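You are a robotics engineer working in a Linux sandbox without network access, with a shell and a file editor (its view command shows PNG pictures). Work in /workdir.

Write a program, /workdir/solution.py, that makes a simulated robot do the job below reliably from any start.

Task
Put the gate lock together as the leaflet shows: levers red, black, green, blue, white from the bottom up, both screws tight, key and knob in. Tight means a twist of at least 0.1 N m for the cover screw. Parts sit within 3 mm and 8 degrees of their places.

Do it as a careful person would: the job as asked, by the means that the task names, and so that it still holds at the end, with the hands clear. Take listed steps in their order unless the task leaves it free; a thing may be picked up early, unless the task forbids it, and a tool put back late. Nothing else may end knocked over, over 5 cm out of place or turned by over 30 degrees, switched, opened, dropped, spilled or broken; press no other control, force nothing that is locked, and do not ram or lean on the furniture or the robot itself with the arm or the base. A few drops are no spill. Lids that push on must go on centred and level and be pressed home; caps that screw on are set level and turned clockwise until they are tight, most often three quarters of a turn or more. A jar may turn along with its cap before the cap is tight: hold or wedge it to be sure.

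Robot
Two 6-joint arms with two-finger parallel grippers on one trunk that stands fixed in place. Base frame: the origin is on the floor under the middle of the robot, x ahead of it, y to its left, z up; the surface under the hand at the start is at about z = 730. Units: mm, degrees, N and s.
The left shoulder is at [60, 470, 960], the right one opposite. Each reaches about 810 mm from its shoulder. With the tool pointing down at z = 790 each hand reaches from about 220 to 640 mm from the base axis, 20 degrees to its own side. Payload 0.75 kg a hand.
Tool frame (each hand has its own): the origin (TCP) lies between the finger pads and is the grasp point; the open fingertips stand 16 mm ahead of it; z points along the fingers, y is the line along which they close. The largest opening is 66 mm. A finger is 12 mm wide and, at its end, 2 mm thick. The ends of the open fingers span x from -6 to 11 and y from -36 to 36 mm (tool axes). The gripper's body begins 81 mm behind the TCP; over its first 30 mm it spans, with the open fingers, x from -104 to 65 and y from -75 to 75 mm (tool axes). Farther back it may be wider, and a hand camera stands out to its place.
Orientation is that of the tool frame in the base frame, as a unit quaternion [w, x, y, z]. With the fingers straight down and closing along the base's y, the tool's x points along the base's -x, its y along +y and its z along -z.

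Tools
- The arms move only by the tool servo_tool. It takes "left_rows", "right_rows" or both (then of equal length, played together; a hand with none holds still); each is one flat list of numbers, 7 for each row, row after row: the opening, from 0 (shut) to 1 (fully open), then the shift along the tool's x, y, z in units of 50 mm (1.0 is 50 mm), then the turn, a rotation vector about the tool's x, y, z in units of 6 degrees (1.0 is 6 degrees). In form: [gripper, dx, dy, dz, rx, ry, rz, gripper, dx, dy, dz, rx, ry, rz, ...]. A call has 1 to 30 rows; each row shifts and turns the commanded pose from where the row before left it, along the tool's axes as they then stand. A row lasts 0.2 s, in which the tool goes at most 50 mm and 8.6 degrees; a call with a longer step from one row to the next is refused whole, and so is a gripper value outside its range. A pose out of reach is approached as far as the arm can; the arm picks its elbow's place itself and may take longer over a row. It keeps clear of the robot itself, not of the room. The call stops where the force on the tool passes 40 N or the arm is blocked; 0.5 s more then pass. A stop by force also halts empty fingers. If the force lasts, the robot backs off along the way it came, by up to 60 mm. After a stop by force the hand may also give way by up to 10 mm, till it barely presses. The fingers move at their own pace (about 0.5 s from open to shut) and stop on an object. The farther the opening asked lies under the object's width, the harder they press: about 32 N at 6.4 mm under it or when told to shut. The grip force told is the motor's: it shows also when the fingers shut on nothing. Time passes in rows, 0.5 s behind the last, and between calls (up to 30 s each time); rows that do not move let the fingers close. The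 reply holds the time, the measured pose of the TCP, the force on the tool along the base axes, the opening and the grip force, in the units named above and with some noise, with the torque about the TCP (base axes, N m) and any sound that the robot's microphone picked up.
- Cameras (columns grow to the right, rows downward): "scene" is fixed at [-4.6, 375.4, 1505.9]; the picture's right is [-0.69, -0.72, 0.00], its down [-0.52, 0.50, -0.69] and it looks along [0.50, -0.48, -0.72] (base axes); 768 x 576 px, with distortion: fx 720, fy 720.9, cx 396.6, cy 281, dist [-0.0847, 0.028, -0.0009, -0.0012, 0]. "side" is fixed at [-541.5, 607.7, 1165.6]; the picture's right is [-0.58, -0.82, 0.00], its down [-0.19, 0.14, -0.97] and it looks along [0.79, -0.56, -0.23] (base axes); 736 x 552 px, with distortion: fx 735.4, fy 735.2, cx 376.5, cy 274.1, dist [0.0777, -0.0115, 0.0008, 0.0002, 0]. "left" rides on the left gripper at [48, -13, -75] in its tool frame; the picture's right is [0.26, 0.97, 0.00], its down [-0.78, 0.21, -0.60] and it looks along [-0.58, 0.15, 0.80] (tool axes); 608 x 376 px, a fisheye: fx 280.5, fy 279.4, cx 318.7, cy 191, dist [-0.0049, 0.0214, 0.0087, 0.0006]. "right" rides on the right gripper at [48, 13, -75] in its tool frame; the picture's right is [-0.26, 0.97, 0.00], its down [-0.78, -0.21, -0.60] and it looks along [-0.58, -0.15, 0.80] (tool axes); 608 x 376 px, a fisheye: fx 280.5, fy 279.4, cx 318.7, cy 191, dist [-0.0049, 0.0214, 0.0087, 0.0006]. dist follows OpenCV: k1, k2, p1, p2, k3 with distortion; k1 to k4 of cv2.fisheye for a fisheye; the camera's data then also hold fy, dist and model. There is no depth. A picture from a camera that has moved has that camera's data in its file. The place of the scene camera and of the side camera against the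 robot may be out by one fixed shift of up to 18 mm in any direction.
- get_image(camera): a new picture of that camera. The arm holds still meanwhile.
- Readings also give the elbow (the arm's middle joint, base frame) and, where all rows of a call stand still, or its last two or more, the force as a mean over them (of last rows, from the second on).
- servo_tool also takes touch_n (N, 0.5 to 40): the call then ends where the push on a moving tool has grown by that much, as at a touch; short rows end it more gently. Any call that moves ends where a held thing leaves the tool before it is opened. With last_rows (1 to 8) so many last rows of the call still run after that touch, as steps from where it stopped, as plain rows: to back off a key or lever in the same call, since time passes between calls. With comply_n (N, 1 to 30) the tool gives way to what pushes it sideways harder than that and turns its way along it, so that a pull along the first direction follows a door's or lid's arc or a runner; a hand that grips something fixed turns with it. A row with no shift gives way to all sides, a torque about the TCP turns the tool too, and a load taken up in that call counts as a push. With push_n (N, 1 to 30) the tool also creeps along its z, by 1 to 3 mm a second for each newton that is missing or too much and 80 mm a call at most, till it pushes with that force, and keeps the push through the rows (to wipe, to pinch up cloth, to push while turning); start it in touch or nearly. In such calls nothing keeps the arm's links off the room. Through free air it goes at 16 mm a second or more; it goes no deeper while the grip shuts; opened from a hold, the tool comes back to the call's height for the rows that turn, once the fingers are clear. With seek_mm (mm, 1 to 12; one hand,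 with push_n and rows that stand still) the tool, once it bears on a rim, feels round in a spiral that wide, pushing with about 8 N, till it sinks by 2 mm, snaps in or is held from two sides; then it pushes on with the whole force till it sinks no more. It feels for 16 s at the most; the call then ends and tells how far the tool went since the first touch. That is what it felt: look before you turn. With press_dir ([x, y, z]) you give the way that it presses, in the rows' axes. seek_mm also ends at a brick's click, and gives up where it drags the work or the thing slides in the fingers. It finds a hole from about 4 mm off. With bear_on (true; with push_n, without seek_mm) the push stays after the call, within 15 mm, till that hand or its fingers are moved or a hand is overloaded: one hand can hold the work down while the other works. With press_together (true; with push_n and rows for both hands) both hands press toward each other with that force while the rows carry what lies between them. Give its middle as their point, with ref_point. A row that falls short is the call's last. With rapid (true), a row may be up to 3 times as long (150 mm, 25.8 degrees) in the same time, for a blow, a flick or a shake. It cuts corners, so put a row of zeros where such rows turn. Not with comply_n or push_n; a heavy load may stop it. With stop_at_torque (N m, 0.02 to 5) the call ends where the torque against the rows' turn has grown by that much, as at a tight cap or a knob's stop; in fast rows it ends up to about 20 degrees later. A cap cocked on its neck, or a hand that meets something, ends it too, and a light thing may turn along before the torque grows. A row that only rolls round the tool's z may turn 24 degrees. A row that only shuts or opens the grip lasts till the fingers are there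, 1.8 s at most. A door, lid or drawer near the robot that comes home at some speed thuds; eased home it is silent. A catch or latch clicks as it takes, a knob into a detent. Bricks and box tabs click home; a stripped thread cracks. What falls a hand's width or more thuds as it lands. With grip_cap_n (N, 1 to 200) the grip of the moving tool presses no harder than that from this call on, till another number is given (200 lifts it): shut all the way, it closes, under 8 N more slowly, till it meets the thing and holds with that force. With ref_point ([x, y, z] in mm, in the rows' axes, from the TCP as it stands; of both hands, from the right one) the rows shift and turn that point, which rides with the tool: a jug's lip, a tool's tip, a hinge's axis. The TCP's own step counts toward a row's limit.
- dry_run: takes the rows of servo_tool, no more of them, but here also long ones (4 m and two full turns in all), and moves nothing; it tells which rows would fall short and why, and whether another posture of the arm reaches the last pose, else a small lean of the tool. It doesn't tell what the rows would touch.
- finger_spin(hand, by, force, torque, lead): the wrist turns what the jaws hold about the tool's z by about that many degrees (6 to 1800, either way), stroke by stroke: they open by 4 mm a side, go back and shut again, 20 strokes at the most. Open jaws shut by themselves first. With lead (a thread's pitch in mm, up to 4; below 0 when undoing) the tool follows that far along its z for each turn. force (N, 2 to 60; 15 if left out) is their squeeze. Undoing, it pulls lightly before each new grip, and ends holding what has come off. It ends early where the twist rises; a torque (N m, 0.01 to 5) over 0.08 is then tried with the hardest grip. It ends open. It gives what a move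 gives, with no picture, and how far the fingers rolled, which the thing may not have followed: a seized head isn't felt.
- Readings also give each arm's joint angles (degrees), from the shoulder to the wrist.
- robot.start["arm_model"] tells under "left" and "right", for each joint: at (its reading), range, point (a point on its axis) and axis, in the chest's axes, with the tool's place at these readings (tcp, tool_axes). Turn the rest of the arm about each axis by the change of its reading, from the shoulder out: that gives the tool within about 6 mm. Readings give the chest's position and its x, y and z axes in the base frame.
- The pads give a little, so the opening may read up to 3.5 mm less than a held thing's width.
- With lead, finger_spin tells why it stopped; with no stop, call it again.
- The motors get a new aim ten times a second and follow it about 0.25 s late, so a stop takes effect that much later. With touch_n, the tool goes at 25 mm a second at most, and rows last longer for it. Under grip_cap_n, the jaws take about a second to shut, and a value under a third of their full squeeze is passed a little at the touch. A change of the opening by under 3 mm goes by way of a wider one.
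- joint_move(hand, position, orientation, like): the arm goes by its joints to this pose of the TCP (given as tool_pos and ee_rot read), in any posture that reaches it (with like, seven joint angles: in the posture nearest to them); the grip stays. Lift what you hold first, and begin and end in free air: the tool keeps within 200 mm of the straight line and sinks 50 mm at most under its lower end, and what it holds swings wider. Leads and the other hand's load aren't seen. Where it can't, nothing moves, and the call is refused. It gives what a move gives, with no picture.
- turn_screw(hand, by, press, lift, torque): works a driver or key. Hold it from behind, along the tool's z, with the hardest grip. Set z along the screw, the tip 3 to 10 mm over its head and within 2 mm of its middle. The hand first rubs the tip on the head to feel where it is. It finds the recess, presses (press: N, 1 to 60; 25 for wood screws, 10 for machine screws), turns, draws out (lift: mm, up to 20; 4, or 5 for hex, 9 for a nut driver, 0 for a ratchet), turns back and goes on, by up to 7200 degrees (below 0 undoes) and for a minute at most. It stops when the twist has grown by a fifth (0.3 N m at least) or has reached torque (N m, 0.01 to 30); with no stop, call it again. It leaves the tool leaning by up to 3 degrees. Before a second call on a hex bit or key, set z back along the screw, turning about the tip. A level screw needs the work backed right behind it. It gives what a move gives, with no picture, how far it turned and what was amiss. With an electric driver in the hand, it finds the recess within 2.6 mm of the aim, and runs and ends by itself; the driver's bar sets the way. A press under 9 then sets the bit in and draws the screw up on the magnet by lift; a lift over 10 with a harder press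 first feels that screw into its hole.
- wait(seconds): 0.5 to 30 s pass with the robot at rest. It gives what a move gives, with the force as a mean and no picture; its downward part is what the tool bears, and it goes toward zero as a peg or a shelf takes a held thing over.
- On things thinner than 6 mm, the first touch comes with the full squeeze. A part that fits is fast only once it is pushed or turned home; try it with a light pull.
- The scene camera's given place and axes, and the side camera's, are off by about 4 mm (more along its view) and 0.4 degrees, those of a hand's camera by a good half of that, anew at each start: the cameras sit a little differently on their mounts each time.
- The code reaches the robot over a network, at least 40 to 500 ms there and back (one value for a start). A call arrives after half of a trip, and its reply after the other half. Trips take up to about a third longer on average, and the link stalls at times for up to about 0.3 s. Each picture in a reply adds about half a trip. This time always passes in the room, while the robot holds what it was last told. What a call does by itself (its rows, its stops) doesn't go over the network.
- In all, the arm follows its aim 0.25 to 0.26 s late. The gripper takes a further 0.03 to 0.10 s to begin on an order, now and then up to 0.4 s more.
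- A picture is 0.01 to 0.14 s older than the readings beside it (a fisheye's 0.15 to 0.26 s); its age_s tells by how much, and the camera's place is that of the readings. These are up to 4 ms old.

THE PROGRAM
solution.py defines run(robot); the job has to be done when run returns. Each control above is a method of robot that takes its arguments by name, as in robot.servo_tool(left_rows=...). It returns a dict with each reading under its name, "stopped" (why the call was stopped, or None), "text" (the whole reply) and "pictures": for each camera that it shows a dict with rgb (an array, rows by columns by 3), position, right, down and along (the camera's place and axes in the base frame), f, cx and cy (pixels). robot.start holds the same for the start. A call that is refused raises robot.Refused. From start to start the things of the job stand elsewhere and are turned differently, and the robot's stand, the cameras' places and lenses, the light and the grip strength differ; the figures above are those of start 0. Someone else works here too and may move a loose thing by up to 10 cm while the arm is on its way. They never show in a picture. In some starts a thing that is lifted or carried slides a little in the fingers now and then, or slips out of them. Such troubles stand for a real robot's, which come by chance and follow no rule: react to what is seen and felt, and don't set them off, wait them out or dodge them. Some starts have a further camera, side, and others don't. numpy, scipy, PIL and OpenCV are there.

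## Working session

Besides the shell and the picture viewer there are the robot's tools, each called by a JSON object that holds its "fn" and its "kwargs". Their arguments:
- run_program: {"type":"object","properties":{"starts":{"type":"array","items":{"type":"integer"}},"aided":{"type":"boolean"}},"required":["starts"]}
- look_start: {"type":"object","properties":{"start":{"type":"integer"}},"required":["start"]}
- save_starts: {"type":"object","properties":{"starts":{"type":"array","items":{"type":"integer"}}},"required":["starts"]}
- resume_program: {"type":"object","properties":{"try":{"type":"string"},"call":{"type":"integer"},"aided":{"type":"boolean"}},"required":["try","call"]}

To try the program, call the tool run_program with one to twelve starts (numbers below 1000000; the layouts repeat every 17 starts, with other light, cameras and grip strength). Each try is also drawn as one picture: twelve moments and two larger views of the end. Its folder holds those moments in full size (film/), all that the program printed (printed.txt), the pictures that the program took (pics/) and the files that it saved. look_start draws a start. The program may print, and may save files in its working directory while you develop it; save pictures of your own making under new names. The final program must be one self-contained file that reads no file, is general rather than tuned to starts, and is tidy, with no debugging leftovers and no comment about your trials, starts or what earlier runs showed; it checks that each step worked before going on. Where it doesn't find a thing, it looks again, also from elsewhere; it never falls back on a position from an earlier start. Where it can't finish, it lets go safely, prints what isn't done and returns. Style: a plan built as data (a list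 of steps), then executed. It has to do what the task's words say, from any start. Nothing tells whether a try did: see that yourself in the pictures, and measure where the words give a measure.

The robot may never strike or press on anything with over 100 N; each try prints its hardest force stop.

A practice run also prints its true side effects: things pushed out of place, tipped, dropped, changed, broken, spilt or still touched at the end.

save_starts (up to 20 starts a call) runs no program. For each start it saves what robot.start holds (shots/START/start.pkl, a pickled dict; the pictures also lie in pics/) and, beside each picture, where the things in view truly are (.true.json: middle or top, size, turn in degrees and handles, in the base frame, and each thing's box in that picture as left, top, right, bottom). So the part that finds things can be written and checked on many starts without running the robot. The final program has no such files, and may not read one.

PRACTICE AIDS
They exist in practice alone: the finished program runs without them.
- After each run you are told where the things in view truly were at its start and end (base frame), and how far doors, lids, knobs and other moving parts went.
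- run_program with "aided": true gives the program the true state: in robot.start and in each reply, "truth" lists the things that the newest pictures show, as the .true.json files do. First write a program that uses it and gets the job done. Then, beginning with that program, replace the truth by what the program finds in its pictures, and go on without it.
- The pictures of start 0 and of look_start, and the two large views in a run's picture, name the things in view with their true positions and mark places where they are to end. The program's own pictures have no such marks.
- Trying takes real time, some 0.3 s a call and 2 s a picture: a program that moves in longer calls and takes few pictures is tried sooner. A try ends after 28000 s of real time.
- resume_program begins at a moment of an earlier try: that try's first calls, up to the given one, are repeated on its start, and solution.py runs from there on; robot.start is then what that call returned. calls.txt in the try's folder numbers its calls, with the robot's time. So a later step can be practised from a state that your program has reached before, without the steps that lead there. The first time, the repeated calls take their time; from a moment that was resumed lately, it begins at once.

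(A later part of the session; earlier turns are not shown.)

```bash
cd /workdir; cat src/50_arm* src/55_cal*
```

```text
# ---------------------------------------------------------------- the arms

OPENING = 66.0
FINGERTIP = shift(3.8, 0, 16)      # the middle of the fingers' end edges, in the tool's axes
LIFTING_LIMIT = 1.58        # under a greater load the shoulder can hold and lower, but not lift
STILL = np.array([0.04, 0.03, 0.06, 0.06, 0.03, 0.1])      # smaller turns of the joints aren't attempted
# Unknown errors of an arm: joint zeros, give under load, the hand's seat and the shoulder's place.
ERROR_SIGMA = np.r_[1.5, 1.5, 1.5, 3, 3, 3, 0.01, 0.6, 0.6, 1, 1, 0.01, 0.4, 0.4, 0.4, 0.2, 0.2, 0.2, 2, 2, 3]


NO_PAYLOAD = 0.0, (0, 0, 0)


def joint_twists(hand, q, payload=NO_PAYLOAD):
    """The twist that a degree of each joint gives (6 x 6, base axes), and the load that each bears.

    The payload is a mass in kg and its place in the tool's axes.
    """
    frames = joint_frames(hand, q)
    axes = np.array([f[:3, k] for f, k in zip(frames, JOINT_AXES)])
    places = np.array([f[:3, 3] for f in frames[:6]])
    masses = ((1, 0.35, places[2]), (3, 0.35, places[4]), (5, 0.8, apply(frames[6], (0, 0, -120))),
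              (5, payload[0], apply(frames[6], payload[1])))
    levers = sum(mass * (np.arange(6) <= last)[:, None] * (place - places) for last, mass, place in masses)
    load = (levers[:, 0] * axes[:, 1] - levers[:, 1] * axes[:, 0]) / 600
    return np.r_[np.radians(np.cross(places, axes)).T, axes.T], load


class Lag:
    """A Kalman filter for how far the soft joints trail their aim.

    Its state: each joint's friction and sag, and the twist by which the robot's own aim lies off ours.
    """
    FRICTION = np.array([0.15, 0.21, 0.15, 0.11, 0.18, 0.1])
    LOADED_FRICTION = np.array([0.0, 0.57, 0.45, 0.4, 0.45, 0.0])
    SAG = np.array([0.0, 1.25, 0.7, 1.0, 1.0, 0.0])
    JITTER = np.repeat([0.35, 0.12], 3)

    def __init__(self, hand):
        self.hand, self.payload = hand, NO_PAYLOAD
        self.state = np.r_[np.ones(6), -self.SAG, np.zeros(6)]
        self.covariance = np.diag(np.repeat([0.15, 0.15, 0], 6) ** 2)

    def terms(self, q, direction):
        twists, load = joint_twists(self.hand, q, self.payload)
        friction = direction * (self.FRICTION + self.LOADED_FRICTION * np.abs(load))
        steady = np.linalg.solve(twists.T @ twists + 1e-3 * np.eye(6), twists.T)
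        return np.c_[np.diag(friction), np.diag(load), steady]

    def predict(self, q, direction):
        return np.clip(self.terms(q, direction) @ self.state, -5, 5)

    def lose_aim(self, q):
        """The robot's aim is only known to within the joints' friction."""
        spread = joint_twists(self.hand, q)[0] * (0.15, 0.4, 0.3, 0.1, 0.15, 0.1)
        self.covariance[12:], self.covariance[:, 12:] = 0, 0
        self.covariance[12:, 12:] = spread @ spread.T

    def wander(self, pose, sigma):
        spread = adjoint(pose) * sigma
        self.covariance[12:, 12:] += spread @ spread.T

    def learn(self, q, direction, lag):
        """From the joints that were meant to move. Returns the twist by which our aim is to be set right."""
        terms, lag = self.terms(q, direction)[direction != 0], lag[direction != 0]
        jitter = terms[:, 12:] @ adjoint(forward(self.hand, q)) * self.JITTER
        spread = self.covariance @ terms.T
        gain = spread @ np.linalg.inv(terms @ spread + jitter @ jitter.T + 0.03**2 * np.eye(len(terms)))
        self.state += gain @ np.clip(lag - terms @ self.state, -3, 3)
        self.covariance -= gain @ spread.T
        self.covariance = (self.covariance + self.covariance.T) / 2
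        offset, self.state[12:] = self.state[12:].copy(), 0
        return twist(-offset)


class Arm:
    """One arm. Joint angles are as the readings tell them; poses are true ones, after calibration."""

    def __init__(self, robot, hand):
        self.robot, self.hand = robot, hand
        self.errors = np.zeros(len(ERROR_SIGMA))
        self.read(robot.start)
        self.given_mount = inv(forward(hand, self.q)) @ self.camera_pose(robot.start["pictures"][hand])
        self.mount = self.given_mount
        self.opening, self.held, self.held_width, self.as_gripped = OPENING, None, 0, None
        self.table_colour = None
        self.lag = Lag(hand)
        self.guess_aim()
        self.first_picture = Picture(self, robot.start["pictures"][hand])

    @staticmethod
    def camera_pose(data):
        axes = Rotation.from_matrix(np.array([data["right"], data["down"], data["along"]]).T)
        return frame(axes.as_matrix(), data["position"])

    def read(self, reply):
        """The joint readings are coarse; the tool's position refines them."""
        q = np.delete(reply[self.hand + "_joint angles"], 2) * JOINT_SIGNS[self.hand]
        pose = forward(self.hand, q)
        slopes = (adjoint(shift(*-pose[:3, 3])) @ joint_twists(self.hand, q)[0])[:3]
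        misfit = np.array(reply[self.hand + "_tool_pos"]) - pose[:3, 3]
        self.q = q + slopes.T @ np.linalg.solve(slopes @ slopes.T + 2 * np.eye(3), misfit)
        self.width = reply[self.hand + "_width"]
        self.force = np.array(reply[self.hand + "_force"])
        self.twist = -np.dot(reply[self.hand + "_wrist_torque"], pose[:3, 2])
        self.reply = reply

    def look(self):
        data = self.robot.get_image(camera=self.hand)["pictures"][self.hand]
        self.q = inverse(self.hand, self.camera_pose(data) @ inv(self.given_mount))
        return Picture(self, data)

    def true_pose(self, q):
        e = self.errors
        bent = q + e[:6] + e[6:12] * joint_twists(self.hand, q)[1]
        return shift(*e[18:]) @ forward(self.hand, bent) @ twist(e[12:18])

    def error_twists(self, q):
        """The twist of the tool that each of the errors gives, in base axes."""
        twists, load = joint_twists(self.hand, q)
        return np.c_[twists, twists * load, adjoint(self.true_pose(q)), np.eye(6)[:, :3]]

    @property
    def pose(self):
        return self.true_pose(self.q)

    def joints(self, pose):
        e = self.errors
        bent = inverse(self.hand, shift(*-e[18:]) @ pose @ inv(twist(e[12:18])))
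        return bent - e[:6] - e[6:12] * joint_twists(self.hand, bent - e[:6])[1]

    def load(self, pose, payload):
        return joint_twists(self.hand, self.joints(pose), payload)[1][1]

    def offset_to(self, pose):
        return pose[:3, 3] - self.pose[:3, 3]

    def aim_for(self, q):
        return q + self.lag.predict(q, self.direction)

    def guess_aim(self):
        """At the start and after a stop the arm has sunk from its aim until friction holds it."""
        self.direction = np.array([0, 0.9, 0.6, 0, 0, 0])
        self.lag.lose_aim(self.q)
        self.aim = self.aim_for(self.q)

    def row_count(self, start, goal, pace=49):
        step = untwist(inv(forward(self.hand, start)) @ forward(self.hand, goal))
        return step, max(1, math.ceil(max(np.linalg.norm(step[:3]) / pace, np.linalg.norm(step[3:]) / 8.5)))

    def rows_to(self, aim):
        step, count = self.row_count(self.aim, aim)
        if count > 1:
            return [row for part in np.linspace(self.aim, aim, count + 1)[1:] for row in self.rows_to(part)]
        self.aim = aim
        self.lag.wander(forward(self.hand, aim), np.repeat([math.hypot(0.27, np.linalg.norm(step[:3]) / 90), 0.04], 3))
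        return [np.r_[step[:3] / 50, step[3:] / 6]]

    def play(self, rows, **options):
        """Returns why the robot stopped, or None."""
        for k in range(0, len(rows), 30):
            flat = [float(value) for row in rows[k:k + 30] for value in (self.opening / OPENING, *row)]
            self.read(self.robot.servo_tool(**{self.hand + "_rows": flat}, **options))
            if self.reply["stopped"]:
                self.guess_aim()
                return self.reply["stopped"]
        return "the arm didn't follow" if np.abs(self.aim - self.q).max() > 12 else None

    def send(self, aims, rest=0, **options):
        return self.play([row for aim in aims for row in self.rows_to(aim)] + [np.zeros(6)] * rest, **options)

    def roll(self, degrees, pace=24, **options):
        """Turn only the last joint."""
        count = math.ceil(abs(degrees) / pace)
        self.aim = self.aim + np.eye(6)[5] * degrees
        self.lag.wander(self.pose, np.repeat([0.27, 0.04], 3) * math.sqrt(count))
        return self.play([np.eye(6)[5] * degrees / count / 6] * count, **options)

    def follow(self, path, pace=45, rest=0, free=True):
        """Go through joint angles at pace mm a row, taking up each joint's friction where it turns back.

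        A move through free air also teaches how the joints lag.
        """
        q, aims, run = self.q, [], np.zeros(6)
        for goal in path:
            change = goal - q
            self.direction = np.sign(change) * (np.abs(change) > STILL)
            run = np.where(run * change > 0, run, 0) + change
            count = self.row_count(q, goal, pace)[1]
            aims += list(np.linspace(self.aim_for(q), self.aim_for(goal), count + 1)[1:])
            q = goal
        stopped = self.send(aims, rest)
        miss = np.linalg.norm((forward(self.hand, q) - forward(self.hand, self.q))[:3, 3])
        if not stopped and (free or miss < 1.8):
            stuck = (run + self.q - q) * self.direction < 0.03
            correction = self.lag.learn(self.q, self.direction, self.aim - self.q + 0.08 * stuck * self.direction)
            self.aim = inverse(self.hand, correction @ forward(self.hand, self.aim))
        return stopped

    def line(self, *poses, **options):
        """Move along straight lines through the poses."""
        path, here = [], self.pose
        for pose in poses:
            step = untwist(inv(here) @ pose)
            count = max(1, math.ceil(np.linalg.norm(step[:3]) / 44))
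            path += [self.joints(here @ twist(step * k / count)) for k in range(1, count + 1)]
            here = pose
        return self.follow(path, **options)

    def hold(self, thing, width=0):
        self.held, self.held_width, self.as_gripped = thing, width, thing and thing.local
        self.lag.payload = NO_PAYLOAD if thing is None else thing.payload(thing.local)

    def grip(self, opening):
        self.opening = float(np.clip(opening, 0, OPENING))
        return self.send([], rest=1)


class Glide:
    """A way straight down for a point of the tool. A slight tilt fades out on it, so that no joint comes to stick."""
    BRISK = np.array([0.2, 0.3, 0.7, 0.5, 0.7])     # the least turns that the joints follow well
    RATE, TOP = 0.18, 22                            # degrees of tilt for each mm of height, up to this height

    def __init__(self, arm, goal, pivot=FINGERTIP):
        self.arm, self.pivot = arm, pivot[:3, 3]

        def briskness(tilt):
            self.tilt = tilt
            low, high, top = (arm.joints(self.above(goal, height)) for height in (0, 5, self.TOP))
            change = (low - high)[:5] / self.BRISK
            return min(change[1], *np.abs(change)) + min(0, *top - JOINT_LOW, *JOINT_HIGH - top)

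        self.tilt = max(circle(0, 0, self.RATE, 16), key=briskness)

    def above(self, goal, height):
        point, tilt = apply(goal, self.pivot), min(height, self.TOP) * self.tilt
        return shift(*point + height * UP) @ twist(np.r_[0, 0, 0, tilt, 0]) @ shift(*-point) @ goal

    def offset(self, goal):
        return apply(goal, self.pivot) - apply(self.arm.pose, self.pivot)


# ---------------------------------------------------------------- calibration

UNEXPLAINED = np.array([0.3, 0.3, 0.3, 0.2, 0.2, 0.2])   # what the arm's model leaves over, at the tool


def seat_camera(arm, pictures):
    """Find where the camera sits on the hand, from the fingers in its pictures."""
    fingers, shifts = finger_pair(pictures[0].width), []
    for picture in pictures:
        guess = Guess(fingers, picture.tool, picture.pose, (2, 2, 3, 0.2, 0.2, 0.2), behind_fingers=False)
        fit = guess.refine([picture], reaches=(16, 12, 8, 5, 3, 2, 2))
        shifts.append((fit.score, untwist(inv(fit.pose) @ picture.pose @ inv(arm.given_mount))))
    best = max(score for score, _ in shifts)
    arm.mount = twist(np.median([x for score, x in shifts if score > 0.85 * best], 0)) @ arm.given_mount


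@dataclass(eq=False)
class Landmark:
    """A thing while it lies level at a known height and isn't moved."""
    pose: np.ndarray


class Calibration:
    """Least squares over all sightings of landmarks, for the arms' errors and the landmarks' places."""

    def __init__(self, arms):
        self.arms, self.sightings = list(arms), []
        self.covariance = np.diag(np.tile(ERROR_SIGMA, len(self.arms)) ** 2)

    def columns(self, arm):
        return np.arange(len(ERROR_SIGMA)) + self.arms.index(arm) * len(ERROR_SIGMA)

    def doubt(self, picture, pose):
        """How far off a thing at this pose may seem in the picture, in its own axes."""
        slopes = adjoint(inv(pose)) @ picture.arm.error_twists(picture.q)
        columns = self.columns(picture.arm)
        return np.sqrt(np.diag(slopes @ self.covariance[np.ix_(columns, columns)] @ slopes.T)
                       + adjoint(inv(pose) @ picture.tool) ** 2 @ UNEXPLAINED**2)

    def add(self, picture, landmark, fit):
        seen, information = inv(picture.tool) @ fit.pose, fit.information / 4
        carry = adjoint(seen)
        slack = carry.T @ np.diag(UNEXPLAINED**-2) @ carry
        weight = information - information @ np.linalg.solve(information + slack, information)
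        self.sightings.append((picture.arm, picture.q, landmark, seen, weight))

    def solve(self, rounds=2):
        landmarks = list(dict.fromkeys(sighting[2] for sighting in self.sightings))
        count, level = len(self.covariance), [0, 1, 5]
        prior = np.r_[np.tile(ERROR_SIGMA, len(self.arms)) ** -2, np.full(3 * len(landmarks), 1e-4)]
        for _ in range(rounds):
            errors = np.concatenate([arm.errors for arm in self.arms] + [np.zeros(3 * len(landmarks))])
            rows = []
            for arm, q, landmark, seen, weight in self.sightings:
                back = inv(landmark.pose)
                rows.append((np.r_[self.columns(arm), count + 3 * landmarks.index(landmark) + np.arange(3)],
                             np.c_[adjoint(back) @ arm.error_twists(q), -np.eye(6)[:, level]],
                             untwist(back @ arm.true_pose(q) @ seen), weight))
            step = None
            for _ in range(4):
                normal, gradient = np.diag(prior), prior * errors
                for columns, slopes, misfit, weight in rows:
                    left = np.zeros(6) if step is None else misfit + slopes @ step[columns]
                    weighted = slopes.T @ weight / (1 + left @ weight @ left / 12)
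                    normal[np.ix_(columns, columns)] += weighted @ slopes
                    gradient[columns] += weighted @ misfit
                step = -np.linalg.solve(normal, gradient)
            for arm in self.arms:
                arm.errors = arm.errors + step[self.columns(arm)]
            for landmark, (x, y, yaw) in zip(landmarks, step[count:].reshape(-1, 3)):
                landmark.pose = landmark.pose @ shift(x, y) @ turn("z", yaw)
        self.covariance = np.linalg.inv(normal)[:count, :count]
```

```bash
cd /workdir; cat src/60_parts* src/65_find* src/70_scene*
```

```text
# ---------------------------------------------------------------- parts and how to hold them

ANY_TURN = tuple(range(0, 360, 15))
LEANS = (-20, -10, 0, 7, 14, 21, 28, 35, 42, 49, 56)


@dataclass(eq=False)
class Grasp:
    pose: np.ndarray    # of the tool, in the part's axes
    width: float
    cost: float


def grasps(point, width, azimuths=(0, 180), leans=LEANS, depth=0, floor=0.0, best=5, cost=0):
    """Fingertips at a depth past a point of the part; at azimuth 0 they close along y and lean toward x."""
    x, y, z = point
    return [Grasp(shift(x, y, max(z, floor + 5 * abs(math.sin(math.radians(lean))))) @ turn("z", azimuth)
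                  @ turn("y", -lean) @ DOWN @ shift(z=depth) @ inv(FINGERTIP), width,
                  cost + (abs(lean - best) / 25) ** 3)
            for azimuth in azimuths for lean in leans]


@dataclass(eq=False)
class Thing:
    name: str
    shape: Shape
    grasps: list = field(default_factory=list)
    turns: tuple = (0,)             # turns about its z that leave it the same
    rests: tuple = (frame(),)       # how it may stand on the table or on its stand
    wobble: tuple = 0               # how far from such a rest it may be
    nearly_round: bool = False      # its turn shows only from close by
    mass: float = 0.0
    centre: tuple = (0, 0, 0)       # of its mass
    stand: object = None            # the thing that it may stick in
    holder: object = None           # the arm or the thing that carries it
    local: np.ndarray = None        # its pose on the holder, else in the base frame
    landmark: Landmark = None
    last_seen: np.ndarray = None    # where it was when it was lost
    home: np.ndarray = None         # where it was found
    turned: float = 0               # how far it was screwed in
    fitted: list = field(default_factory=list)      # the parts that were seated in it

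    @property
    def pose(self):
        """None while it isn't known."""
        if self.holder is None:
            return self.local
        carrier = self.holder.pose
        return None if carrier is None else carrier @ self.local

    def put(self, pose, holder=None):
        self.holder = holder
        self.local = pose if holder is None else inv(holder.pose) @ pose

    def lose(self):
        if self.pose is not None:
            self.last_seen = apply(self.pose, self.shape.middle)
        self.holder = self.local = self.landmark = None

    def pieces(self, pose):
        """The corners and the kind of each of its pieces, and of those of the parts in it."""
        return ([(apply(pose, rings.reshape(-1, 3)), kind) for rings, kind in self.shape.pieces]
                + [piece for part in self.fitted for piece in part.pieces(pose @ part.local)])

    def carries(self, other):
        return other is self or isinstance(other.holder, Thing) and self.carries(other.holder)

    def distance(self, a, b):
        return np.linalg.norm((apply(a, self.shape.middle) - apply(b, self.shape.middle))[:2])

    def alike(self, a, b):
        """Whether two poses differ by less than a fit can make up for."""
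        points = self.shape.corners
        return any(np.abs(apply(a, points) - apply(b @ turn("z", degrees), points)).max() < 8 + self.shape.radius / 8
                   for degrees in self.turns)

    def payload(self, in_hand):
        return self.mass, apply(in_hand, self.centre)


LEVERS = {"red": (5.9, -2), "black": (1.4, -7), "green": (4.4, -4), "blue": (2.8, -8), "white": (7.3, -3)}


def lock_parts():
    """Everything that is looked for, the most striking first."""
    wall_grasps = [grasp for x in (-40, -20, 20, 40) for y in (-58, 58)
                   for grasp in grasps((x, y, 19), 4, leans=LEANS[:7])]
    lever_grasps = (grasps((12, 0, -1), 30, floor=-0.8)
                    + grasps((9.5, -3, 0), 41.1, (90, 270), LEANS[:-3], floor=-0.8, cost=2))
    key_grasps = grasps((0, 0, 68), 5.8, (90, 270), depth=-9, best=15) + grasps((0, 0, 68), 35.7, depth=4, cost=3)
    on_stand, block = (shift(z=14), frame()), Thing("key block", KEY_BLOCK, turns=(0, 180))
    return [
        Thing("case", CASE, wall_grasps),
        *(Thing(colour + " lever", lever(colour, *form), lever_grasps, rests=on_stand, mass=0.05, centre=(25, 0, 2))
          for colour, form in LEVERS.items()),
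        Thing("cover", COVER, grasps((-18, 32, 4.5), 32, (210, 30), LEANS[:7], floor=3.4), rests=on_stand,
              wobble=(0, 0, 4, 4, 4, 0), mass=0.45),
        Thing("bolt", BOLT, grasps((31, 0, 15), 25.4), mass=0.33, centre=(35, 0, 10)),
        Thing("latch", LATCH, grasps((37, 0, 17), 17.5), mass=0.2, centre=(17, 0, 9)),
        Thing("knob", KNOB, grasps((0, 0, 57), 46, range(0, 90, 15), depth=5, best=28), (0, 90, 180, 270),
              wobble=(0, 0, 4, 3, 3, 0), nearly_round=True, mass=0.3, centre=(0, 0, 55)),
        block,
        Thing("key", KEY, key_grasps, rests=(), wobble=(0, 0, 1, 2, 2, 0), mass=0.05, centre=(0, 0, 40), stand=block),
        Thing("follower", FOLLOWER, grasps((0, 0, 19), 20.4, ANY_TURN), nearly_round=True, mass=0.06),
        Thing("ring", RING, grasps((0, 0, 4), 18.4, (0,), floor=1.5), ANY_TURN),
        *(Thing(name, SCREW, grasps((0, 0, 21.5), 11, (0,), depth=3, best=10), ANY_TURN)
          for name in ("first screw", "second screw"))]


@functools.cache
def hand_points(width):
    """Points on the fingers and the gripper's body, for clearances."""
    tip, root = finger_pieces(1)[0][0][::-1]
    outline = [np.r_[ring, (ring + np.roll(ring, 1, 0))[1::2] / 2] for ring in (tip, root)]
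    finger = np.concatenate([outline[0] + (outline[1] - outline[0]) * d / 73
                             for d in (0, 3, 6, 9, 12, 16, 20, 25, 31, 38, 48, 60, 73)]) + (0, width / 2, 0)
    rail = itertools.product((-24, 24), range(-75, 76, 15), (-78,))
    cameras = [(x, y, z) for x, z in ((40, -80), (55, -73), (66, -85), (-45, -88), (-75, -108), (-112, -98))
               for y in (-26, -13, 0, 13, 26)]
    wrist = itertools.product((-30, 30), (-30, 0, 30), (-110, -140, -170, -200))
    return np.r_[finger, finger * (1, -1, 1), [*rail, *cameras, *wrist]]


# ---------------------------------------------------------------- finding things by their colours

CELL = 2
MAP_CORNER, MAP_SIZE = np.array([160, -720]), np.array([304, 592])


def colours(picture):
    """Logarithms of the brightness, and of red and blue against green."""
    red, green, blue = cv2.split(np.log(cv2.GaussianBlur(picture.rgb.astype(np.float32), (0, 0), 0.6) + 4))
    return cv2.merge([green, red - green, blue - green])


def table_colour(pictures):
    """The commonest colour in the middle of the table."""
    points = np.array(list(itertools.product(range(260, 640, 10), range(-520, 330, 10), [TABLE])))
    found = []
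    for picture in pictures:
        pixels = picture.project(points)
        pixels = pixels[picture.inside(pixels) & ~picture.hidden(points, picture.fingers())].astype(int)
        found.append(colours(picture)[pixels[:, 1], pixels[:, 0]])
    return np.median(np.concatenate(found), 0)


def materials(picture):
    """How much each pixel looks like each material, from 0 to 255."""
    light, red, blue = cv2.split(colours(picture) - picture.arm.table_colour)
    grey = rescale(blue, 0.06, 0.13) * rescale(blue, 0.5, 0.38) * rescale(red, -0.4, -0.3) * rescale(red, 0.3, 0.15)
    glare = rescale(picture.rgb.min(2).astype(np.float32), 190, 230)
    maps = {
        "anything": np.ones_like(light),
        "table": rescale(np.hypot(red, blue), 0.09, 0.05),
        "wood": rescale(np.hypot(red - 0.08, blue + 0.09), 0.09, 0.05),
        "ground": rescale(np.hypot(red - 0.03, (blue + 0.03) / 1.2), 0.14, 0.09) * (1 - glare),
        "dark": grey * rescale(light, 0.5, 0.1),
        "steel": np.maximum(grey * rescale(light, -1.3, -0.8), glare),
        "brass": np.maximum(rescale(blue, -0.15, -0.27) * rescale(red, 0.4, 0.3), 0.7 * glare),
        "red": rescale(red, 0.2, 0.35),
        "green": rescale(red, -0.28, -0.42) * rescale(blue, 0.2, 0.05),
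        "blue": rescale(blue, 0.33, 0.45),
        "white": np.maximum(grey, glare) * rescale(light, 0.1, 0.3),
        "black": grey * rescale(light, 0.2, 0)}
    return {name: (255 * value).astype(np.uint8) for name, value in maps.items()}


def clear_pixels(picture, solids):
    """The pixels that show neither the lens's rim nor one of the solids."""
    height, width = picture.rgb.shape[:2]
    clear = picture.inside(np.mgrid[:width, :height].T).astype(np.uint8, order="C")
    for shape, pose in solids:
        for rings, _ in shape.pieces:
            corners = rings.reshape(-1, 3)
            points = apply(pose, (corners[:, None] + corners[::len(corners) // 8 + 1]).reshape(-1, 3) / 2)
            points = np.r_[points, apply(pose, corners)]
            points = points[unit(points - picture.eye) @ picture.pose[:3, 2] > 0.1]
            if len(points):
                cv2.fillConvexPoly(clear, cv2.convexHull(picture.project(points).round().astype(np.int32)), 0)
    return cv2.erode(clear, np.ones((5, 5)))


def probes(thing, rest):
    """For each material, points on top of a resting thing; and points around it, where the ground should show."""
    half, middle = int(thing.shape.radius) + 12, apply(rest, thing.shape.middle) * (1, 1, 0)
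    pieces = sorted(((points - middle, kind) for points, kind in thing.pieces(rest)),
                    key=lambda piece: piece[0][:, 2].max())
    top = np.zeros((2 * half, 2 * half), np.uint8)
    for number, (points, _) in enumerate(pieces, 1):
        cv2.fillConvexPoly(top, cv2.convexHull((points[:, 1::-1] + half).round().astype(np.int32)), number)
    heights = np.array([0] + [points[:, 2].max() - 0.15 * np.ptp(points[:, 2]) for points, _ in pieces])[top]
    ground = "table" if pieces[0][1] == "wood" else "ground"
    kinds = np.array([ground] + [kind for _, kind in pieces])[top]
    heights[top == 0] = np.median(heights[top > 0])
    near = cv2.distanceTransform((top == 0).astype(np.uint8), cv2.DIST_L2, 3) < 8
    random, groups = np.random.default_rng(0), {}
    for kind in sorted(set(kinds.flat) - {"hole", "pit"}):
        margin = 7 if kind == ground else 3
        cells = np.argwhere(cv2.erode((kinds == kind).astype(np.uint8), np.ones((margin, margin))) * near)
        cells = random.permutation(cells)[:36]
        if len(cells):
            groups[kind] = np.c_[cells - half, heights[tuple(cells.T)]]
    return groups, middle


class TopView:
    """Pictures laid together as seen from above, on planes at any height; the solids are left out."""

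    def __init__(self, pictures, solids):
        self.views, self.sums = [], {}
        for picture in pictures:
            picture.materials = picture.materials or materials(picture)
            self.views.append((picture, clear_pixels(picture, solids + picture.fingers())))

    def sum(self, material, height):
        if (material, height) not in self.sums:
            cells = np.mgrid[:MAP_SIZE[0]:8, :MAP_SIZE[1]:8].transpose(1, 2, 0) + 3.5
            points = np.insert(MAP_CORNER + CELL * cells, 2, TABLE + height, axis=2)
            total, size = 0, tuple(MAP_SIZE[::-1])
            for picture, clear in self.views:
                steepness = np.maximum(-unit(points - picture.eye)[..., 2], 0).astype(np.float32)
                total = total + (sample(picture.materials[material] * clear, cv2.resize(picture.project(points), size))
                                 * cv2.resize(steepness**4 / 255, size))
            self.sums[material, height] = total
        return self.sums[material, height]

    def share(self, material, height, unseen=0.0):
        return (self.sum(material, height) + 0.03 * unseen) / (self.sum("anything", height) + 0.03)

    def match(self, thing, rest, yaws):
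        """For each yaw, a map of how well the colours agree with the thing's middle lying in each cell."""
        groups, middle = probes(thing, rest)
        pad, (rows, columns) = int(1.5 * thing.shape.radius + 18) // CELL + 1, MAP_SIZE
        layer = functools.cache(lambda kind, height: np.pad(self.share(kind, height, 0.3), pad))
        for yaw in yaws:
            agreement = 1
            for kind, points in groups.items():
                total = np.zeros(MAP_SIZE, np.float32)
                for i, j, height in np.round(apply(turn("z", yaw), points) / (CELL, CELL, 4)).astype(int):
                    total += layer(kind, 4 * height)[pad + i:pad + i + rows, pad + j:pad + j + columns]
                agreement = agreement * total / len(points)
            yield turn("z", yaw) @ shift(*-middle) @ rest, agreement ** (1 / len(groups))

    def proposals(self, thing):
        """Poses where the colours agree with a thing, each with its agreement, the best first."""
        found, step = [], yaw_step(thing.shape)
        for rest in thing.rests:
            span = 360 / len(thing.turns) if rest[2, 2] > 0.9 else 360
            for pose, agreement in self.match(thing, rest, np.arange(0, span, step)):
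                peaks = np.argwhere((agreement > 0.35) & (agreement == cv2.dilate(agreement, np.ones((9, 9)))))
                found += [(agreement[i, j], shift(*MAP_CORNER + (CELL * i, CELL * j), TABLE) @ pose) for i, j in peaks]
        return sorted(found, key=lambda proposal: -proposal[0])


def yaw_step(shape):
    return np.clip(600 / shape.radius, 5, 15)


def footprints(solids):
    cells = np.zeros(MAP_SIZE, np.uint8)
    for shape, pose in solids:
        corners = np.round((apply(pose, shape.corners)[:, :2] - MAP_CORNER) / CELL).astype(np.int32)
        cv2.fillConvexPoly(cells, cv2.convexHull(corners[:, ::-1].copy()), 1)
    return cells > 0


def gaps(taken):
    """A map of the distance to the nearest taken cell."""
    return CELL * (cv2.distanceTransform((~taken).astype(np.uint8), cv2.DIST_L2, 3) - 0.5)


def look_up(cells, points):
    i, j = np.clip(np.round((points[:, :2] - MAP_CORNER) / CELL).astype(int), 0, MAP_SIZE - 1).T
    return cells[i, j]


class Clutter:
    """Where the table is bare, and what else stands on it: low wooden stands, and higher things such as tools."""
    middle, radius = np.zeros(3), math.inf

    def __init__(self, pictures, solids):
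        view = TopView(pictures, solids)
        bare = cv2.medianBlur(np.minimum(view.share("table", 0), view.share("table", 12)), 3) > 0.5
        other = (view.sum("anything", 12) > 0.05) & ~bare & (gaps(footprints(solids)) > 8)
        wooden = cv2.medianBlur(view.share("ground", 12), 5) > 0.5
        _, regions = cv2.connectedComponents(cv2.morphologyEx(other.astype(np.uint8), cv2.MORPH_OPEN, np.ones((2, 2))))
        beyond = np.isin(regions, np.r_[0, regions[0], regions[-1], regions[:, 0], regions[:, -1]])
        self.gaps = {height: gaps(~beyond & cells) for height, cells in ((14, wooden), (32, ~wooden))}
        standing = footprints([(shape, pose) for shape, pose in solids if abs(pose[2, 3] - TABLE) < 2])
        self.bare = bare | (gaps(standing) < 12) & ~other

    def distance(self, points):
        return np.min([np.maximum(look_up(cells, points), points[:, 2] - TABLE - height)
                       for height, cells in self.gaps.items()], 0)


# ---------------------------------------------------------------- the scene

FOUND = 0.3     # the least share of its edges that must show for a thing to count as found from afar
SEEN = 0.42     # the same from close by


class Scene:
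    """Where everything is, as far as the pictures have shown."""

    def __init__(self, arms):
        self.arms = arms
        self.calibration = Calibration(arms)
        self.things = {thing.name: thing for thing in lock_parts()}
        self.clutter = None

    def solids(self, *but):
        return [(thing.shape, thing.pose) for thing in self.things.values()
                if thing.pose is not None and thing not in but]

    def obstacles(self, *but):
        """The clutter, and all but some things and what they carry."""
        left_out = [other for other in self.things.values() for thing in but if thing and thing.carries(other)]
        return self.solids(*left_out) + ([(self.clutter, frame())] if self.clutter else [])

    @staticmethod
    def clearance(points, solids, least):
        """The distance of the points from the solids, where it is less than the least so far."""
        for shape, pose in solids:
            local = apply(inv(pose), points)
            near = local[np.linalg.norm(local - shape.middle, axis=1) < shape.radius + max(least, 0)]
            if len(near):
                least = min(least, shape.distance(near).min())
        return least

    def guess(self, thing, picture, slack):
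        """A thing may be off by slack about its middle, and by what the calibration leaves open."""
        pose = thing.pose
        pivot = frame(pose[:3, :3] if pose[2, 2] > 0.9 else None, apply(pose, thing.shape.middle))
        sigma = np.hypot(self.calibration.doubt(picture, pivot), slack)
        return Guess(thing.shape, pose, pivot, sigma, self.solids(thing))

    def best_views(self, thing, pictures):
        """The pictures that show a fair part of a thing, each with the length of its edges."""
        solids = self.solids(thing)
        views = [(picture.outline(thing.shape, thing.pose, solids + picture.fingers())[3].sum(), picture)
                 for picture in pictures]
        most = max(length for length, _ in views)
        return sorted((view for view in views if view[0] > 0.2 * most), key=lambda view: -view[0])

    def candidates(self, thing, pictures, wanted):
        """Distinct poses worth a closer look: in its stand, and where the colours agree and there is room."""
        solids, chosen = self.solids(), []
        for agreement, pose in TopView(pictures, solids).proposals(thing):
            if len(chosen) == 10 or chosen and agreement < 0.75 * chosen[0][0]:
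                break
            near = [other for _, other in chosen if thing.distance(pose, other) < thing.shape.radius]
            if (len(near) < 4 and not any(thing.alike(pose, other) for other in near) and wanted(pose)
                    and self.clearance(apply(pose, thing.shape.corners), solids, 0) > -4):
                chosen.append((agreement, pose))
        if thing.stand and thing.stand.pose is not None:
            chosen += [(1, thing.stand.pose @ turn("z", degrees) @ KEY_IN_BLOCK) for degrees in thing.stand.turns]
        return chosen

    def find(self, thing, pictures, wanted=lambda pose: True):
        """Look for a lost thing, and take the candidate that its colours and edges bear out best."""
        slack = np.hypot((2.5, 2.5, 0.3, 0.3, 0.3, yaw_step(thing.shape) / 3), thing.wobble)
        tried = []
        for agreement, pose in self.candidates(thing, pictures, wanted):
            thing.put(pose)
            views = self.best_views(thing, pictures)[:3]
            support = sum(self.guess(thing, picture, slack).search([picture], keep=2).support for _, picture in views)
            tried.append((support / (40 + sum(length for length, _ in views)), agreement, pose))
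        score, _, pose = max(tried, key=lambda entry: entry[0] * entry[1], default=(0, 0, None))
        thing.put(pose if score > FOUND else None)
        if score > FOUND:
            self.settle(thing, pictures, slack)
            if thing.home is None or thing.distance(thing.home, thing.pose) > 50:
                thing.home = thing.pose
        return score > FOUND

    def find_all(self, pictures):
        """The large things go first, to calibrate the arms; then everything is looked for in the sharper views."""
        for least in (60, 0):
            for thing in self.things.values():
                thing.lose()
            for thing in self.things.values():
                if thing.shape.radius > least:
                    self.find(thing, pictures, lambda pose: abs(pose[2, 3] - TABLE - thing.rests[0][2, 3]) < 1)
        self.clutter = Clutter(pictures, self.solids())

    def settle(self, thing, pictures, slack):
        """Fit a found thing in all pictures; a large one that lies level also calibrates the arms."""
        views, rest = [picture for _, picture in self.best_views(thing, pictures)], thing.pose
        steady = rest[2, 2] > 0.9 and not np.any(thing.wobble)
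        if not steady or thing.shape.radius < 30:
            thing.put(self.guess(thing, views[0], slack).search(views[:5]).pose)
            thing.landmark = Landmark(level(thing.pose, rest[2, 3])) if steady else None
            return
        thing.landmark = Landmark(rest)
        for picture in views:
            fit = self.guess(thing, picture, slack).search([picture])
            if fit.score > 0.5 and fit.support > 100:
                self.calibration.add(picture, thing.landmark, fit)
                self.calibration.solve(1)
                thing.put(thing.landmark.pose)
                for other in pictures:
                    other.update()
        for other in self.things.values():
            if other.landmark is not None and other.holder is None:
                other.put(other.landmark.pose)

    def see(self, thing, picture, slack=(2, 2, 0.3, 0.3, 0.3, 2)):
        """Take a resting thing's pose from a picture, and improve the calibration with it."""
        fit = self.guess(thing, picture, slack).search_twice(picture, (6, 6, 0, 0, 0, 5))
        if fit.score < SEEN or fit.support < 40:
            return False
        seen = inv(picture.tool) @ fit.pose
        if thing.landmark is not None:
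            if thing.distance(fit.pose, thing.landmark.pose) > 3:
                thing.landmark = Landmark(level(fit.pose, thing.landmark.pose[2, 3]))
            self.calibration.add(picture, thing.landmark, fit)
            self.calibration.solve(1)
            picture.update()
        thing.put(picture.tool @ seen, thing.holder)
        return True

    def see_held(self, thing, picture):
        """Find how a part lies between the fingers; it may have slid or swung."""
        arm = picture.arm
        fit = Guess(thing.shape, picture.tool @ arm.as_gripped, picture.tool @ FINGERTIP, (1, 0.4, 1, 1, 2, 1),
                    self.solids(thing)).search_twice(picture, (4, 0.3, 4, 2, 10, 2))
        if fit.score < SEEN:
            return False
        if np.abs(untwist(inv(picture.tool @ arm.as_gripped) @ fit.pose)).max() > 3:
            arm.as_gripped = inv(picture.tool) @ fit.pose
        thing.put(fit.pose, arm)
        return True

    def see_seated(self, thing, picture):
        """Find how a part lies on its holder, which has just been fitted in this picture, if it shows well enough."""
        fit = Guess(thing.shape, thing.pose, thing.pose @ shift(*thing.shape.middle), (0.8, 0.8, 0.4, 0.5, 0.5, 1.5),
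                    self.solids(thing)).search_twice(picture, (3, 3, 4, 5, 5, 6), 0.1)
        if fit.score > SEEN and fit.support > 80:
            thing.put(fit.pose, thing.holder)

    def see_turn(self, thing, picture):
        """Find how a nearly round part is turned about its own axis."""
        poses = [thing.pose @ turn("z", degrees) for degrees in range(0, 360 // len(thing.turns), 10)]
        fits = [Guess(thing.shape, pose, pose @ shift(*thing.centre), (0.2, 0.2, 0.2, 1, 1, 6),
                      self.solids(thing)).refine([picture], reaches=(3, 2, 2)) for pose in poses]
        fits[0].score += 0.02
        thing.put(max(fits, key=lambda fit: fit.score).pose, thing.holder)
        if thing.holder is picture.arm:
            picture.arm.as_gripped = thing.local
```

```bash
cd /workdir; cat src/75_routes* src/80_skills*
```

```text
# ---------------------------------------------------------------- choosing hands, grasps and ways

HOVER = 40          # how far above its grasp a hand looks at a part
RELEASE = 5         # how much wider than the part the fingers open inside the case


class Setback(Exception):
    """A step didn't work this time."""


@dataclass
class Move:
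    """One hand takes a part by a grasp and brings it to a pose."""
    arm: Arm
    grasp: Grasp
    start: np.ndarray
    goal: np.ndarray
    cost: float
    final: bool


class Planner:
    def __init__(self, scene):
        self.scene = scene

    def pose_cost(self, arm, tool, width, payload, solids, squeeze=0):
        """How awkward a hand's pose is; infinite where it is out of reach or has no room."""
        if np.linalg.norm(wrist_reach(arm.hand, tool)) > UPPER_ARM + FOREARM + 10:
            return math.inf
        qs = np.array([arm.joints(raised(tool, by)) for by in (0, HOVER)])
        margin = min((qs - JOINT_LOW).min(), (JOINT_HIGH - qs).min()) + squeeze
        if margin < 1.5:
            return math.inf
        points = apply(raised(tool, 1.5), hand_points(width + RELEASE))
        room = squeeze + self.scene.clearance(points, solids, 10) if points[:, 2].min() > TABLE - squeeze else 0
        overload = max(0, arm.load(tool, payload) + 0.04 - LIFTING_LIMIT)
        return math.inf if room < 0.3 else 8 / margin + 2 / room + (qs[0, 5] / 150) ** 2 + 30 * overload

    def holds(self, thing, pose, choices=None, without=None):
        """For each hand and grasp that can hold a part at a pose: the cost, and the best of its equal poses."""
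        solids, found = self.scene.obstacles(thing, without), {}
        poses = [pose @ turn("z", degrees) for degrees in thing.turns]
        for arm, grasp in choices or itertools.product(self.scene.arms, thing.grasps):
            payload, squeeze = thing.payload(inv(grasp.pose)), 0 if grasp in thing.grasps else 2.5
            costs = [self.pose_cost(arm, pose @ grasp.pose, grasp.width, payload, solids, squeeze) for pose in poses]
            if min(costs) < math.inf:
                found[arm, grasp] = min(costs) + grasp.cost / 2, poses[int(np.argmin(costs))]
        return dict(sorted(found.items(), key=lambda item: item[1][0]))

    def first_holds(self, thing):
        """How a part can be taken where it is; if it is in a hand already, that hold alone."""
        if isinstance(thing.holder, Arm):
            return {(thing.holder, Grasp(inv(thing.local), thing.holder.held_width, 0)): (0, thing.pose)}
        return self.holds(thing, thing.pose)

    @staticmethod
    def join(starts, goals, final=False):
        moves = [Move(*key, start, goals[key][1], cost + goals[key][0], final)
                 for key, (cost, start) in starts.items() if key in goals]
        return min(moves, key=lambda move: move.cost, default=None)

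    def free_spots(self, thing):
        """Level poses of a part on the bare table, roomy ones between the arms first."""
        room, spots = gaps(~self.scene.clutter.bare | footprints(self.scene.solids(thing))), []
        outline = thing.shape.points[::len(thing.shape.points) // 80 + 1]
        for x, y, yaw in itertools.product(range(270, 580, 25), range(-600, 351, 25),
                                           range(0, 360 // len(thing.turns), 45)):
            pose = shift(x, y, TABLE) @ turn("z", yaw) @ shift(*-thing.shape.middle[:2])
            gap = min(45, look_up(room, apply(pose, outline)).min())
            if gap > 16:
                spots.append((math.hypot(x - 360, 1.5 * y) - 4 * gap, pose))
        return [pose for _, pose in sorted(spots, key=lambda spot: spot[0])]

    def next_move(self, thing, goal):
        """The move to the goal, or to a spot from which the part can be taken up in a better way."""
        starts = self.first_holds(thing)
        best = starts and self.join(starts, self.holds(thing, goal, list(starts)), True)
        if not starts or best and best.cost < 8:
            return best or None
        least, goals = best.cost - 4 if best else math.inf, self.holds(thing, goal)
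        for count, spot in enumerate(self.free_spots(thing) if goals else []):
            if best and count > 60:
                break
            first = self.join(starts, self.holds(thing, spot, list(starts)[:5]))
            second = first and self.join(self.holds(thing, spot, list(goals)[:5]), goals)
            if second and first.cost + second.cost < least:
                best, least = first, first.cost + second.cost
        return best

    def move_aside(self, thing, away_from=None):
        """The move of a part to a free spot."""
        starts = self.first_holds(thing)
        for spot in self.free_spots(thing) if starts else []:
            if away_from is None or thing.distance(spot, away_from) > thing.shape.radius + 120:
                move = self.join(starts, self.holds(thing, spot, list(starts)[:5]))
                if move and move.cost < next(iter(starts.values()))[0] + 3:
                    return move
        return None

    def blocker(self, thing):
        """A loose part without which the hands could get at this one."""
        loose = [other for other in self.scene.things.values()
                 if other is not thing and other.mass and other.holder is None and other.pose is not None]
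        for other in sorted(loose, key=lambda other: other.distance(other.pose, thing.pose))[:4]:
            if self.holds(thing, thing.pose, without=other):
                return other
        return None

    def slide(self, thing, cost, limit):
        """The cheapest shift of a thing over the table that runs into nothing and keeps it near its home."""
        points, solids = apply(thing.pose, thing.shape.points[::5]), self.scene.obstacles(thing)
        least, steps = self.scene.clearance(points, solids, 6) - 0.5, [np.zeros(3)]
        for x, y in circle(0, 0, 1, 24):
            for step in np.outer(np.arange(4, 100, 4), (x, y, 0)):
                if self.scene.clearance(points + step, solids, 6) < least:
                    break
                if thing.distance(shift(*step) @ thing.pose, thing.home) < limit:
                    steps.append(step)
        return min(steps, key=lambda step: cost(step) + 0.1 * np.linalg.norm(step))

    def viewpoints(self, arm, point):
        """Poses from which a hand's camera looks down on a place from three sides."""
        for yaw in bearing(arm.hand, point) + np.array([-40, 40, 0]):
            poses = [shift(*point[:2], TABLE) @ turn("z", yaw) @ turn("y", lean) @ DOWN @ shift(25, 0, -210)
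                     for lean in (15, 0, -15, -30, -40)]
            yield from [pose for pose in poses if joint_margin(arm.hand, pose) > 5 and pose[0, 3] < 560][:1]

    def stance(self, head):
        """The hand that can stand most upright over a screw's head, and its lean."""
        for lean in range(2, 33):
            for arm in sorted(self.scene.arms, key=lambda arm: reach(arm.hand, head)):
                pose = shift(*head) @ turn("z", bearing(arm.hand, head)) @ turn("y", -lean) @ DOWN @ shift(z=-16)
                if arm.joints(pose)[2] > 34:
                    return arm, lean
        raise Setback("the screw is out of reach")

    def route(self, arm, goal):
        """Joint angles that lead up, across and down to the goal, clear of everything."""
        points = hand_points(arm.width)[::3]
        if arm.held is not None:
            points = np.r_[points, apply(arm.held.local, arm.held.shape.points[::12])]
        solids, ends = self.scene.obstacles(arm.held), (arm.pose, goal)
        lows = [apply(pose, points)[:, 2].min() for pose in ends]
        for height in range(50, 200, 15):
            tops = [raised(pose, max(0, TABLE + height - low)) for pose, low in zip(ends, lows)]
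            across = np.linspace(*(arm.joints(pose) for pose in tops), 14)
            if all(self.scene.clearance(apply(arm.true_pose(q), points), solids, 15) > 14 for q in across):
                break
        up, down = ([arm.joints(raised(pose, by)) for by in np.arange(0, top[2, 3] - pose[2, 3], 30)]
                    for pose, top in zip(ends, tops))
        return up[1:] + [across[0], across[-1]] + down[::-1]

    def peek(self, arm, pose, base):
        """A pose beside the given one, no heavier to hold, from which the base shows past the part in the hand."""
        def showing(tool):
            camera, points = tool @ arm.mount, apply(base.pose, base.shape.points[::4])
            x, y, z = apply(inv(camera), points).T
            seen = (np.abs(x) < 1.4 * z) & (np.abs(y) < 0.75 * z)
            for shape, place in [(arm.held.shape, tool @ arm.held.local), *finger_shadows(tool, arm.width)]:
                seen &= ~shape.hides(apply(inv(place), camera[:3, 3]), apply(inv(place), points))
            return seen.sum()

        heaviest = max(LIFTING_LIMIT, arm.load(pose, arm.lag.payload) - 0.03)
        poses = [shift(x, y) @ pose for x, y in circle(0, 0, 110, 16)]
        return max((pose for pose in poses if joint_margin(arm.hand, pose) > 3
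                    and arm.load(pose, arm.lag.payload) < heaviest), key=showing)


# ---------------------------------------------------------------- skills

PARKING = {"left": shift(330, 440, 930) @ DOWN, "right": shift(330, -500, 930) @ DOWN}
# Places (x, y), headings and leans from which the hands' cameras cover the table.
OVERVIEWS = {
    "left": [(400, 100, 0, 15), (450, 160, 30, 15), (550, 220, 30, 0), (350, 330, 0, 15)],
    "right": [(300, -20, 0, 15), (500, -200, 0, 15), (500, -260, 60, 15), (500, -440, 60, 15), (300, -560, 90, 15)]}


class Hands:
    """Looking, picking and placing, each checked."""

    def __init__(self, robot):
        self.robot = robot
        self.arms = {hand: Arm(robot, hand) for hand in SHOULDERS}
        self.scene = Scene(list(self.arms.values()))
        self.planner = Planner(self.scene)

    @staticmethod
    def check(stopped):
        if stopped:
            raise Setback(stopped)

    def park(self, arm):
        if np.linalg.norm(arm.offset_to(PARKING[arm.hand])) > 60:
            self.check(arm.follow(self.planner.route(arm, PARKING[arm.hand])))

    def travel(self, arm, goal):
        for other in self.scene.arms:
            if other is not arm:
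                self.park(other)
        self.check(arm.follow(self.planner.route(arm, goal), rest=1))

    def approach(self, glide, goal, heights):
        """Come down through free air in steps, each making up for what the one before left."""
        for height in heights:
            self.check(glide.arm.line(glide.above(goal, height)))

    def lower(self, arm, goal):
        """Feel down to the goal in steps so short that a stop takes a few newtons. Returns the height that is left."""
        left, stalls = -arm.offset_to(goal)[2], 0
        while left > 1 and stalls < 2:
            height = max(left - 4.5 - stalls, -0.3 - 2 * stalls)
            self.check(arm.line(raised(goal, height), free=False))
            before, left = left, -arm.offset_to(goal)[2]
            stalls = stalls + 1 if before - left < 1.8 else 0
        return left

    def lift(self, arm, height):
        goal = raised(arm.pose, height)
        self.check(arm.line(raised(arm.pose, 4), goal, pace=20, rest=1, free=arm.held is None))
        if arm.offset_to(goal)[2] > 6:
            self.check(arm.line(goal, pace=20, rest=1))

    # Looking

    def view(self, arm, pose):
        if arm.held is None:
            arm.opening = OPENING
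        self.travel(arm, pose)
        return arm.look()

    def overview(self, arm):
        return [self.view(arm, shift(x, y, 960) @ turn("z", yaw) @ turn("y", lean) @ DOWN)
                for x, y, yaw, lean in OVERVIEWS[arm.hand]]

    def views_of(self, point):
        """Pictures of a place, taken one by one by the nearest free hand."""
        arm = min(self.scene.arms, key=lambda arm: (arm.held is not None, reach(arm.hand, point)))
        return (self.view(arm, pose) for pose in self.planner.viewpoints(arm, point))

    def locate(self, name):
        """A thing, looked for if need be: around where it was, then all over the table, then again from elsewhere."""
        thing, pictures = self.scene.things[name], []
        if thing.pose is not None:
            return thing
        if thing.stand:
            thing.stand.lose()
            self.locate(thing.stand.name)
        if thing.last_seen is not None:
            pictures += self.views_of(thing.last_seen)
            if pictures and self.scene.find(thing, pictures, lambda pose: thing.distance(
                    pose, shift(*thing.last_seen - thing.shape.middle)) < 150):
                return thing
        pictures += [picture for arm in self.scene.arms if arm.held is None for picture in self.overview(arm)]
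        if self.scene.find(thing, pictures):
            return thing
        for x, y in itertools.product((340, 600), (250, -50, -350)):
            pictures = pictures[-12:] + list(self.views_of(np.array([x, y, TABLE])))
            if self.scene.find(thing, pictures):
                return thing
        raise Setback(f"the {name} is nowhere to be seen")

    def expect(self, thing, picture, *slack):
        if not self.scene.see(thing, picture, *slack):
            thing.lose()
            raise Setback(f"the {thing.name} isn't where it was")

    def look_at_held(self, arm):
        picture = arm.look()
        if not self.scene.see_held(arm.held, picture):
            raise Setback(f"the {arm.held.name} doesn't show between the fingers")
        return picture

    # Picking and placing

    def reach_for(self, thing, move):
        """Bring the open fingers around a part."""
        arm, grasp = move.arm, move.grasp
        thing.put(move.start, thing.holder)
        arm.opening = min(grasp.width + (RELEASE if thing.holder else 10), OPENING)
        glide = Glide(arm, thing.pose @ grasp.pose)
        self.travel(arm, glide.above(thing.pose @ grasp.pose, HOVER))
        picture = arm.look()
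        self.expect(thing, picture, np.hypot((3, 3, 0.5, 0.5, 0.5, 3), np.divide(thing.wobble, 2)))
        goal = thing.pose @ grasp.pose
        if thing.nearly_round:
            self.scene.see_turn(thing, picture)
            move.grasp = Grasp(inv(thing.pose) @ goal, grasp.width, 0)
        self.approach(glide, goal, (20, 12, 5))
        if self.lower(arm, goal) > 3:
            self.lift(arm, HOVER)
            raise Setback(f"something holds the fingers off the {thing.name}")

    def take_hold(self, thing, move):
        self.reach_for(thing, move)
        arm, grasp = move.arm, move.grasp
        arm.grip(0)
        if not grips(arm, grasp.width):
            arm.grip(grasp.width + RELEASE)
            self.lift(arm, HOVER)
            raise Setback(f"the fingers missed the {thing.name}")
        thing.holder, thing.local = arm, squared_up(inv(arm.pose) @ thing.pose, grasp)
        thing.landmark = None
        arm.hold(thing, grasp.width)

    def drag(self, arm, step):
        """Slide what the hand holds over the table."""
        goal = shift(*step) @ arm.pose
        self.check(arm.line(goal, pace=5, rest=1, free=False))

    def pick(self, thing, move):
        """A part that is too heavy to lift so far out is first drawn nearer."""
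        arm = move.arm
        self.take_hold(thing, move)
        if arm.load(arm.pose, arm.lag.payload) > LIFTING_LIMIT:
            self.drag(arm, self.planner.slide(thing, lambda step: 500 * max(
                LIFTING_LIMIT - 0.03, arm.load(shift(*step) @ arm.pose, arm.lag.payload)), 100))
        self.lift(arm, 45)
        picture = self.look_at_held(arm)
        if thing.nearly_round:
            self.scene.see_turn(thing, picture)

    def let_go(self, arm, pose, holder=None):
        arm.grip(arm.held_width + RELEASE)
        arm.held.put(pose, holder)
        arm.hold(None)
        self.lift(arm, HOVER)

    def put_down(self, thing, move):
        """Set a part on the table, to take it up anew."""
        arm = move.arm
        glide = Glide(arm, move.goal @ inv(thing.local), thing.local)
        self.travel(arm, glide.above(move.goal @ inv(thing.local), 25))
        self.look_at_held(arm)
        goal = move.goal @ inv(thing.local)
        self.approach(glide, goal, (13, 6))
        if self.lower(arm, goal) > 5:
            raise Setback(f"something lies where the {thing.name} was to be set down")
        self.let_go(arm, level(thing.pose, TABLE))
        thing.home = thing.pose

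    def fetch(self, name, goal):
        """Get a part into a hand that can bring it to the goal, by way of the table if need be."""
        for _ in range(6):
            thing = self.locate(name)
            move = self.planner.next_move(thing, goal)
            if move is None:
                self.make_room(thing)
            elif thing.holder is not move.arm:
                self.pick(thing, move)
            elif move.final:
                return move
            else:
                self.put_down(thing, move)
        raise Setback(f"no grasp brings the {name} to its place")

    def make_room(self, thing):
        if self.planner.first_holds(thing):
            raise Setback(f"the hands can't get at the {thing.name}'s place")
        other = self.planner.blocker(thing)
        move = other and self.planner.move_aside(other, thing.pose)
        if not move:
            thing.lose()
            raise Setback(f"the hands can't get at the {thing.name}")
        self.pick(other, move)
        self.put_down(other, move)

    def recover(self):
        """After a setback: note a part that has slipped out, and come clear of the work."""
        for arm in self.scene.arms:
            if arm.held is not None and not grips(arm, arm.held_width):
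                arm.held.lose()
                arm.hold(None)
            if arm.held is None and arm.opening < arm.width:
                arm.grip(arm.width + RELEASE)
            if arm.pose[2, 3] < TABLE + 110:
                arm.line(raised(arm.pose, HOVER), pace=20, rest=1)


def grips(arm, width):
    return max(width - 4.5, 1.5) < arm.width < width + 2


def squared_up(local, grasp):
    """A part's pose in the hand once the closing fingers have centred it."""
    x, _, z, _, swing, _ = untwist(inv(FINGERTIP) @ local @ grasp.pose @ FINGERTIP)
    return FINGERTIP @ twist(np.array([x, 0, z, 0, swing, 0])) @ inv(grasp.pose @ FINGERTIP)
```

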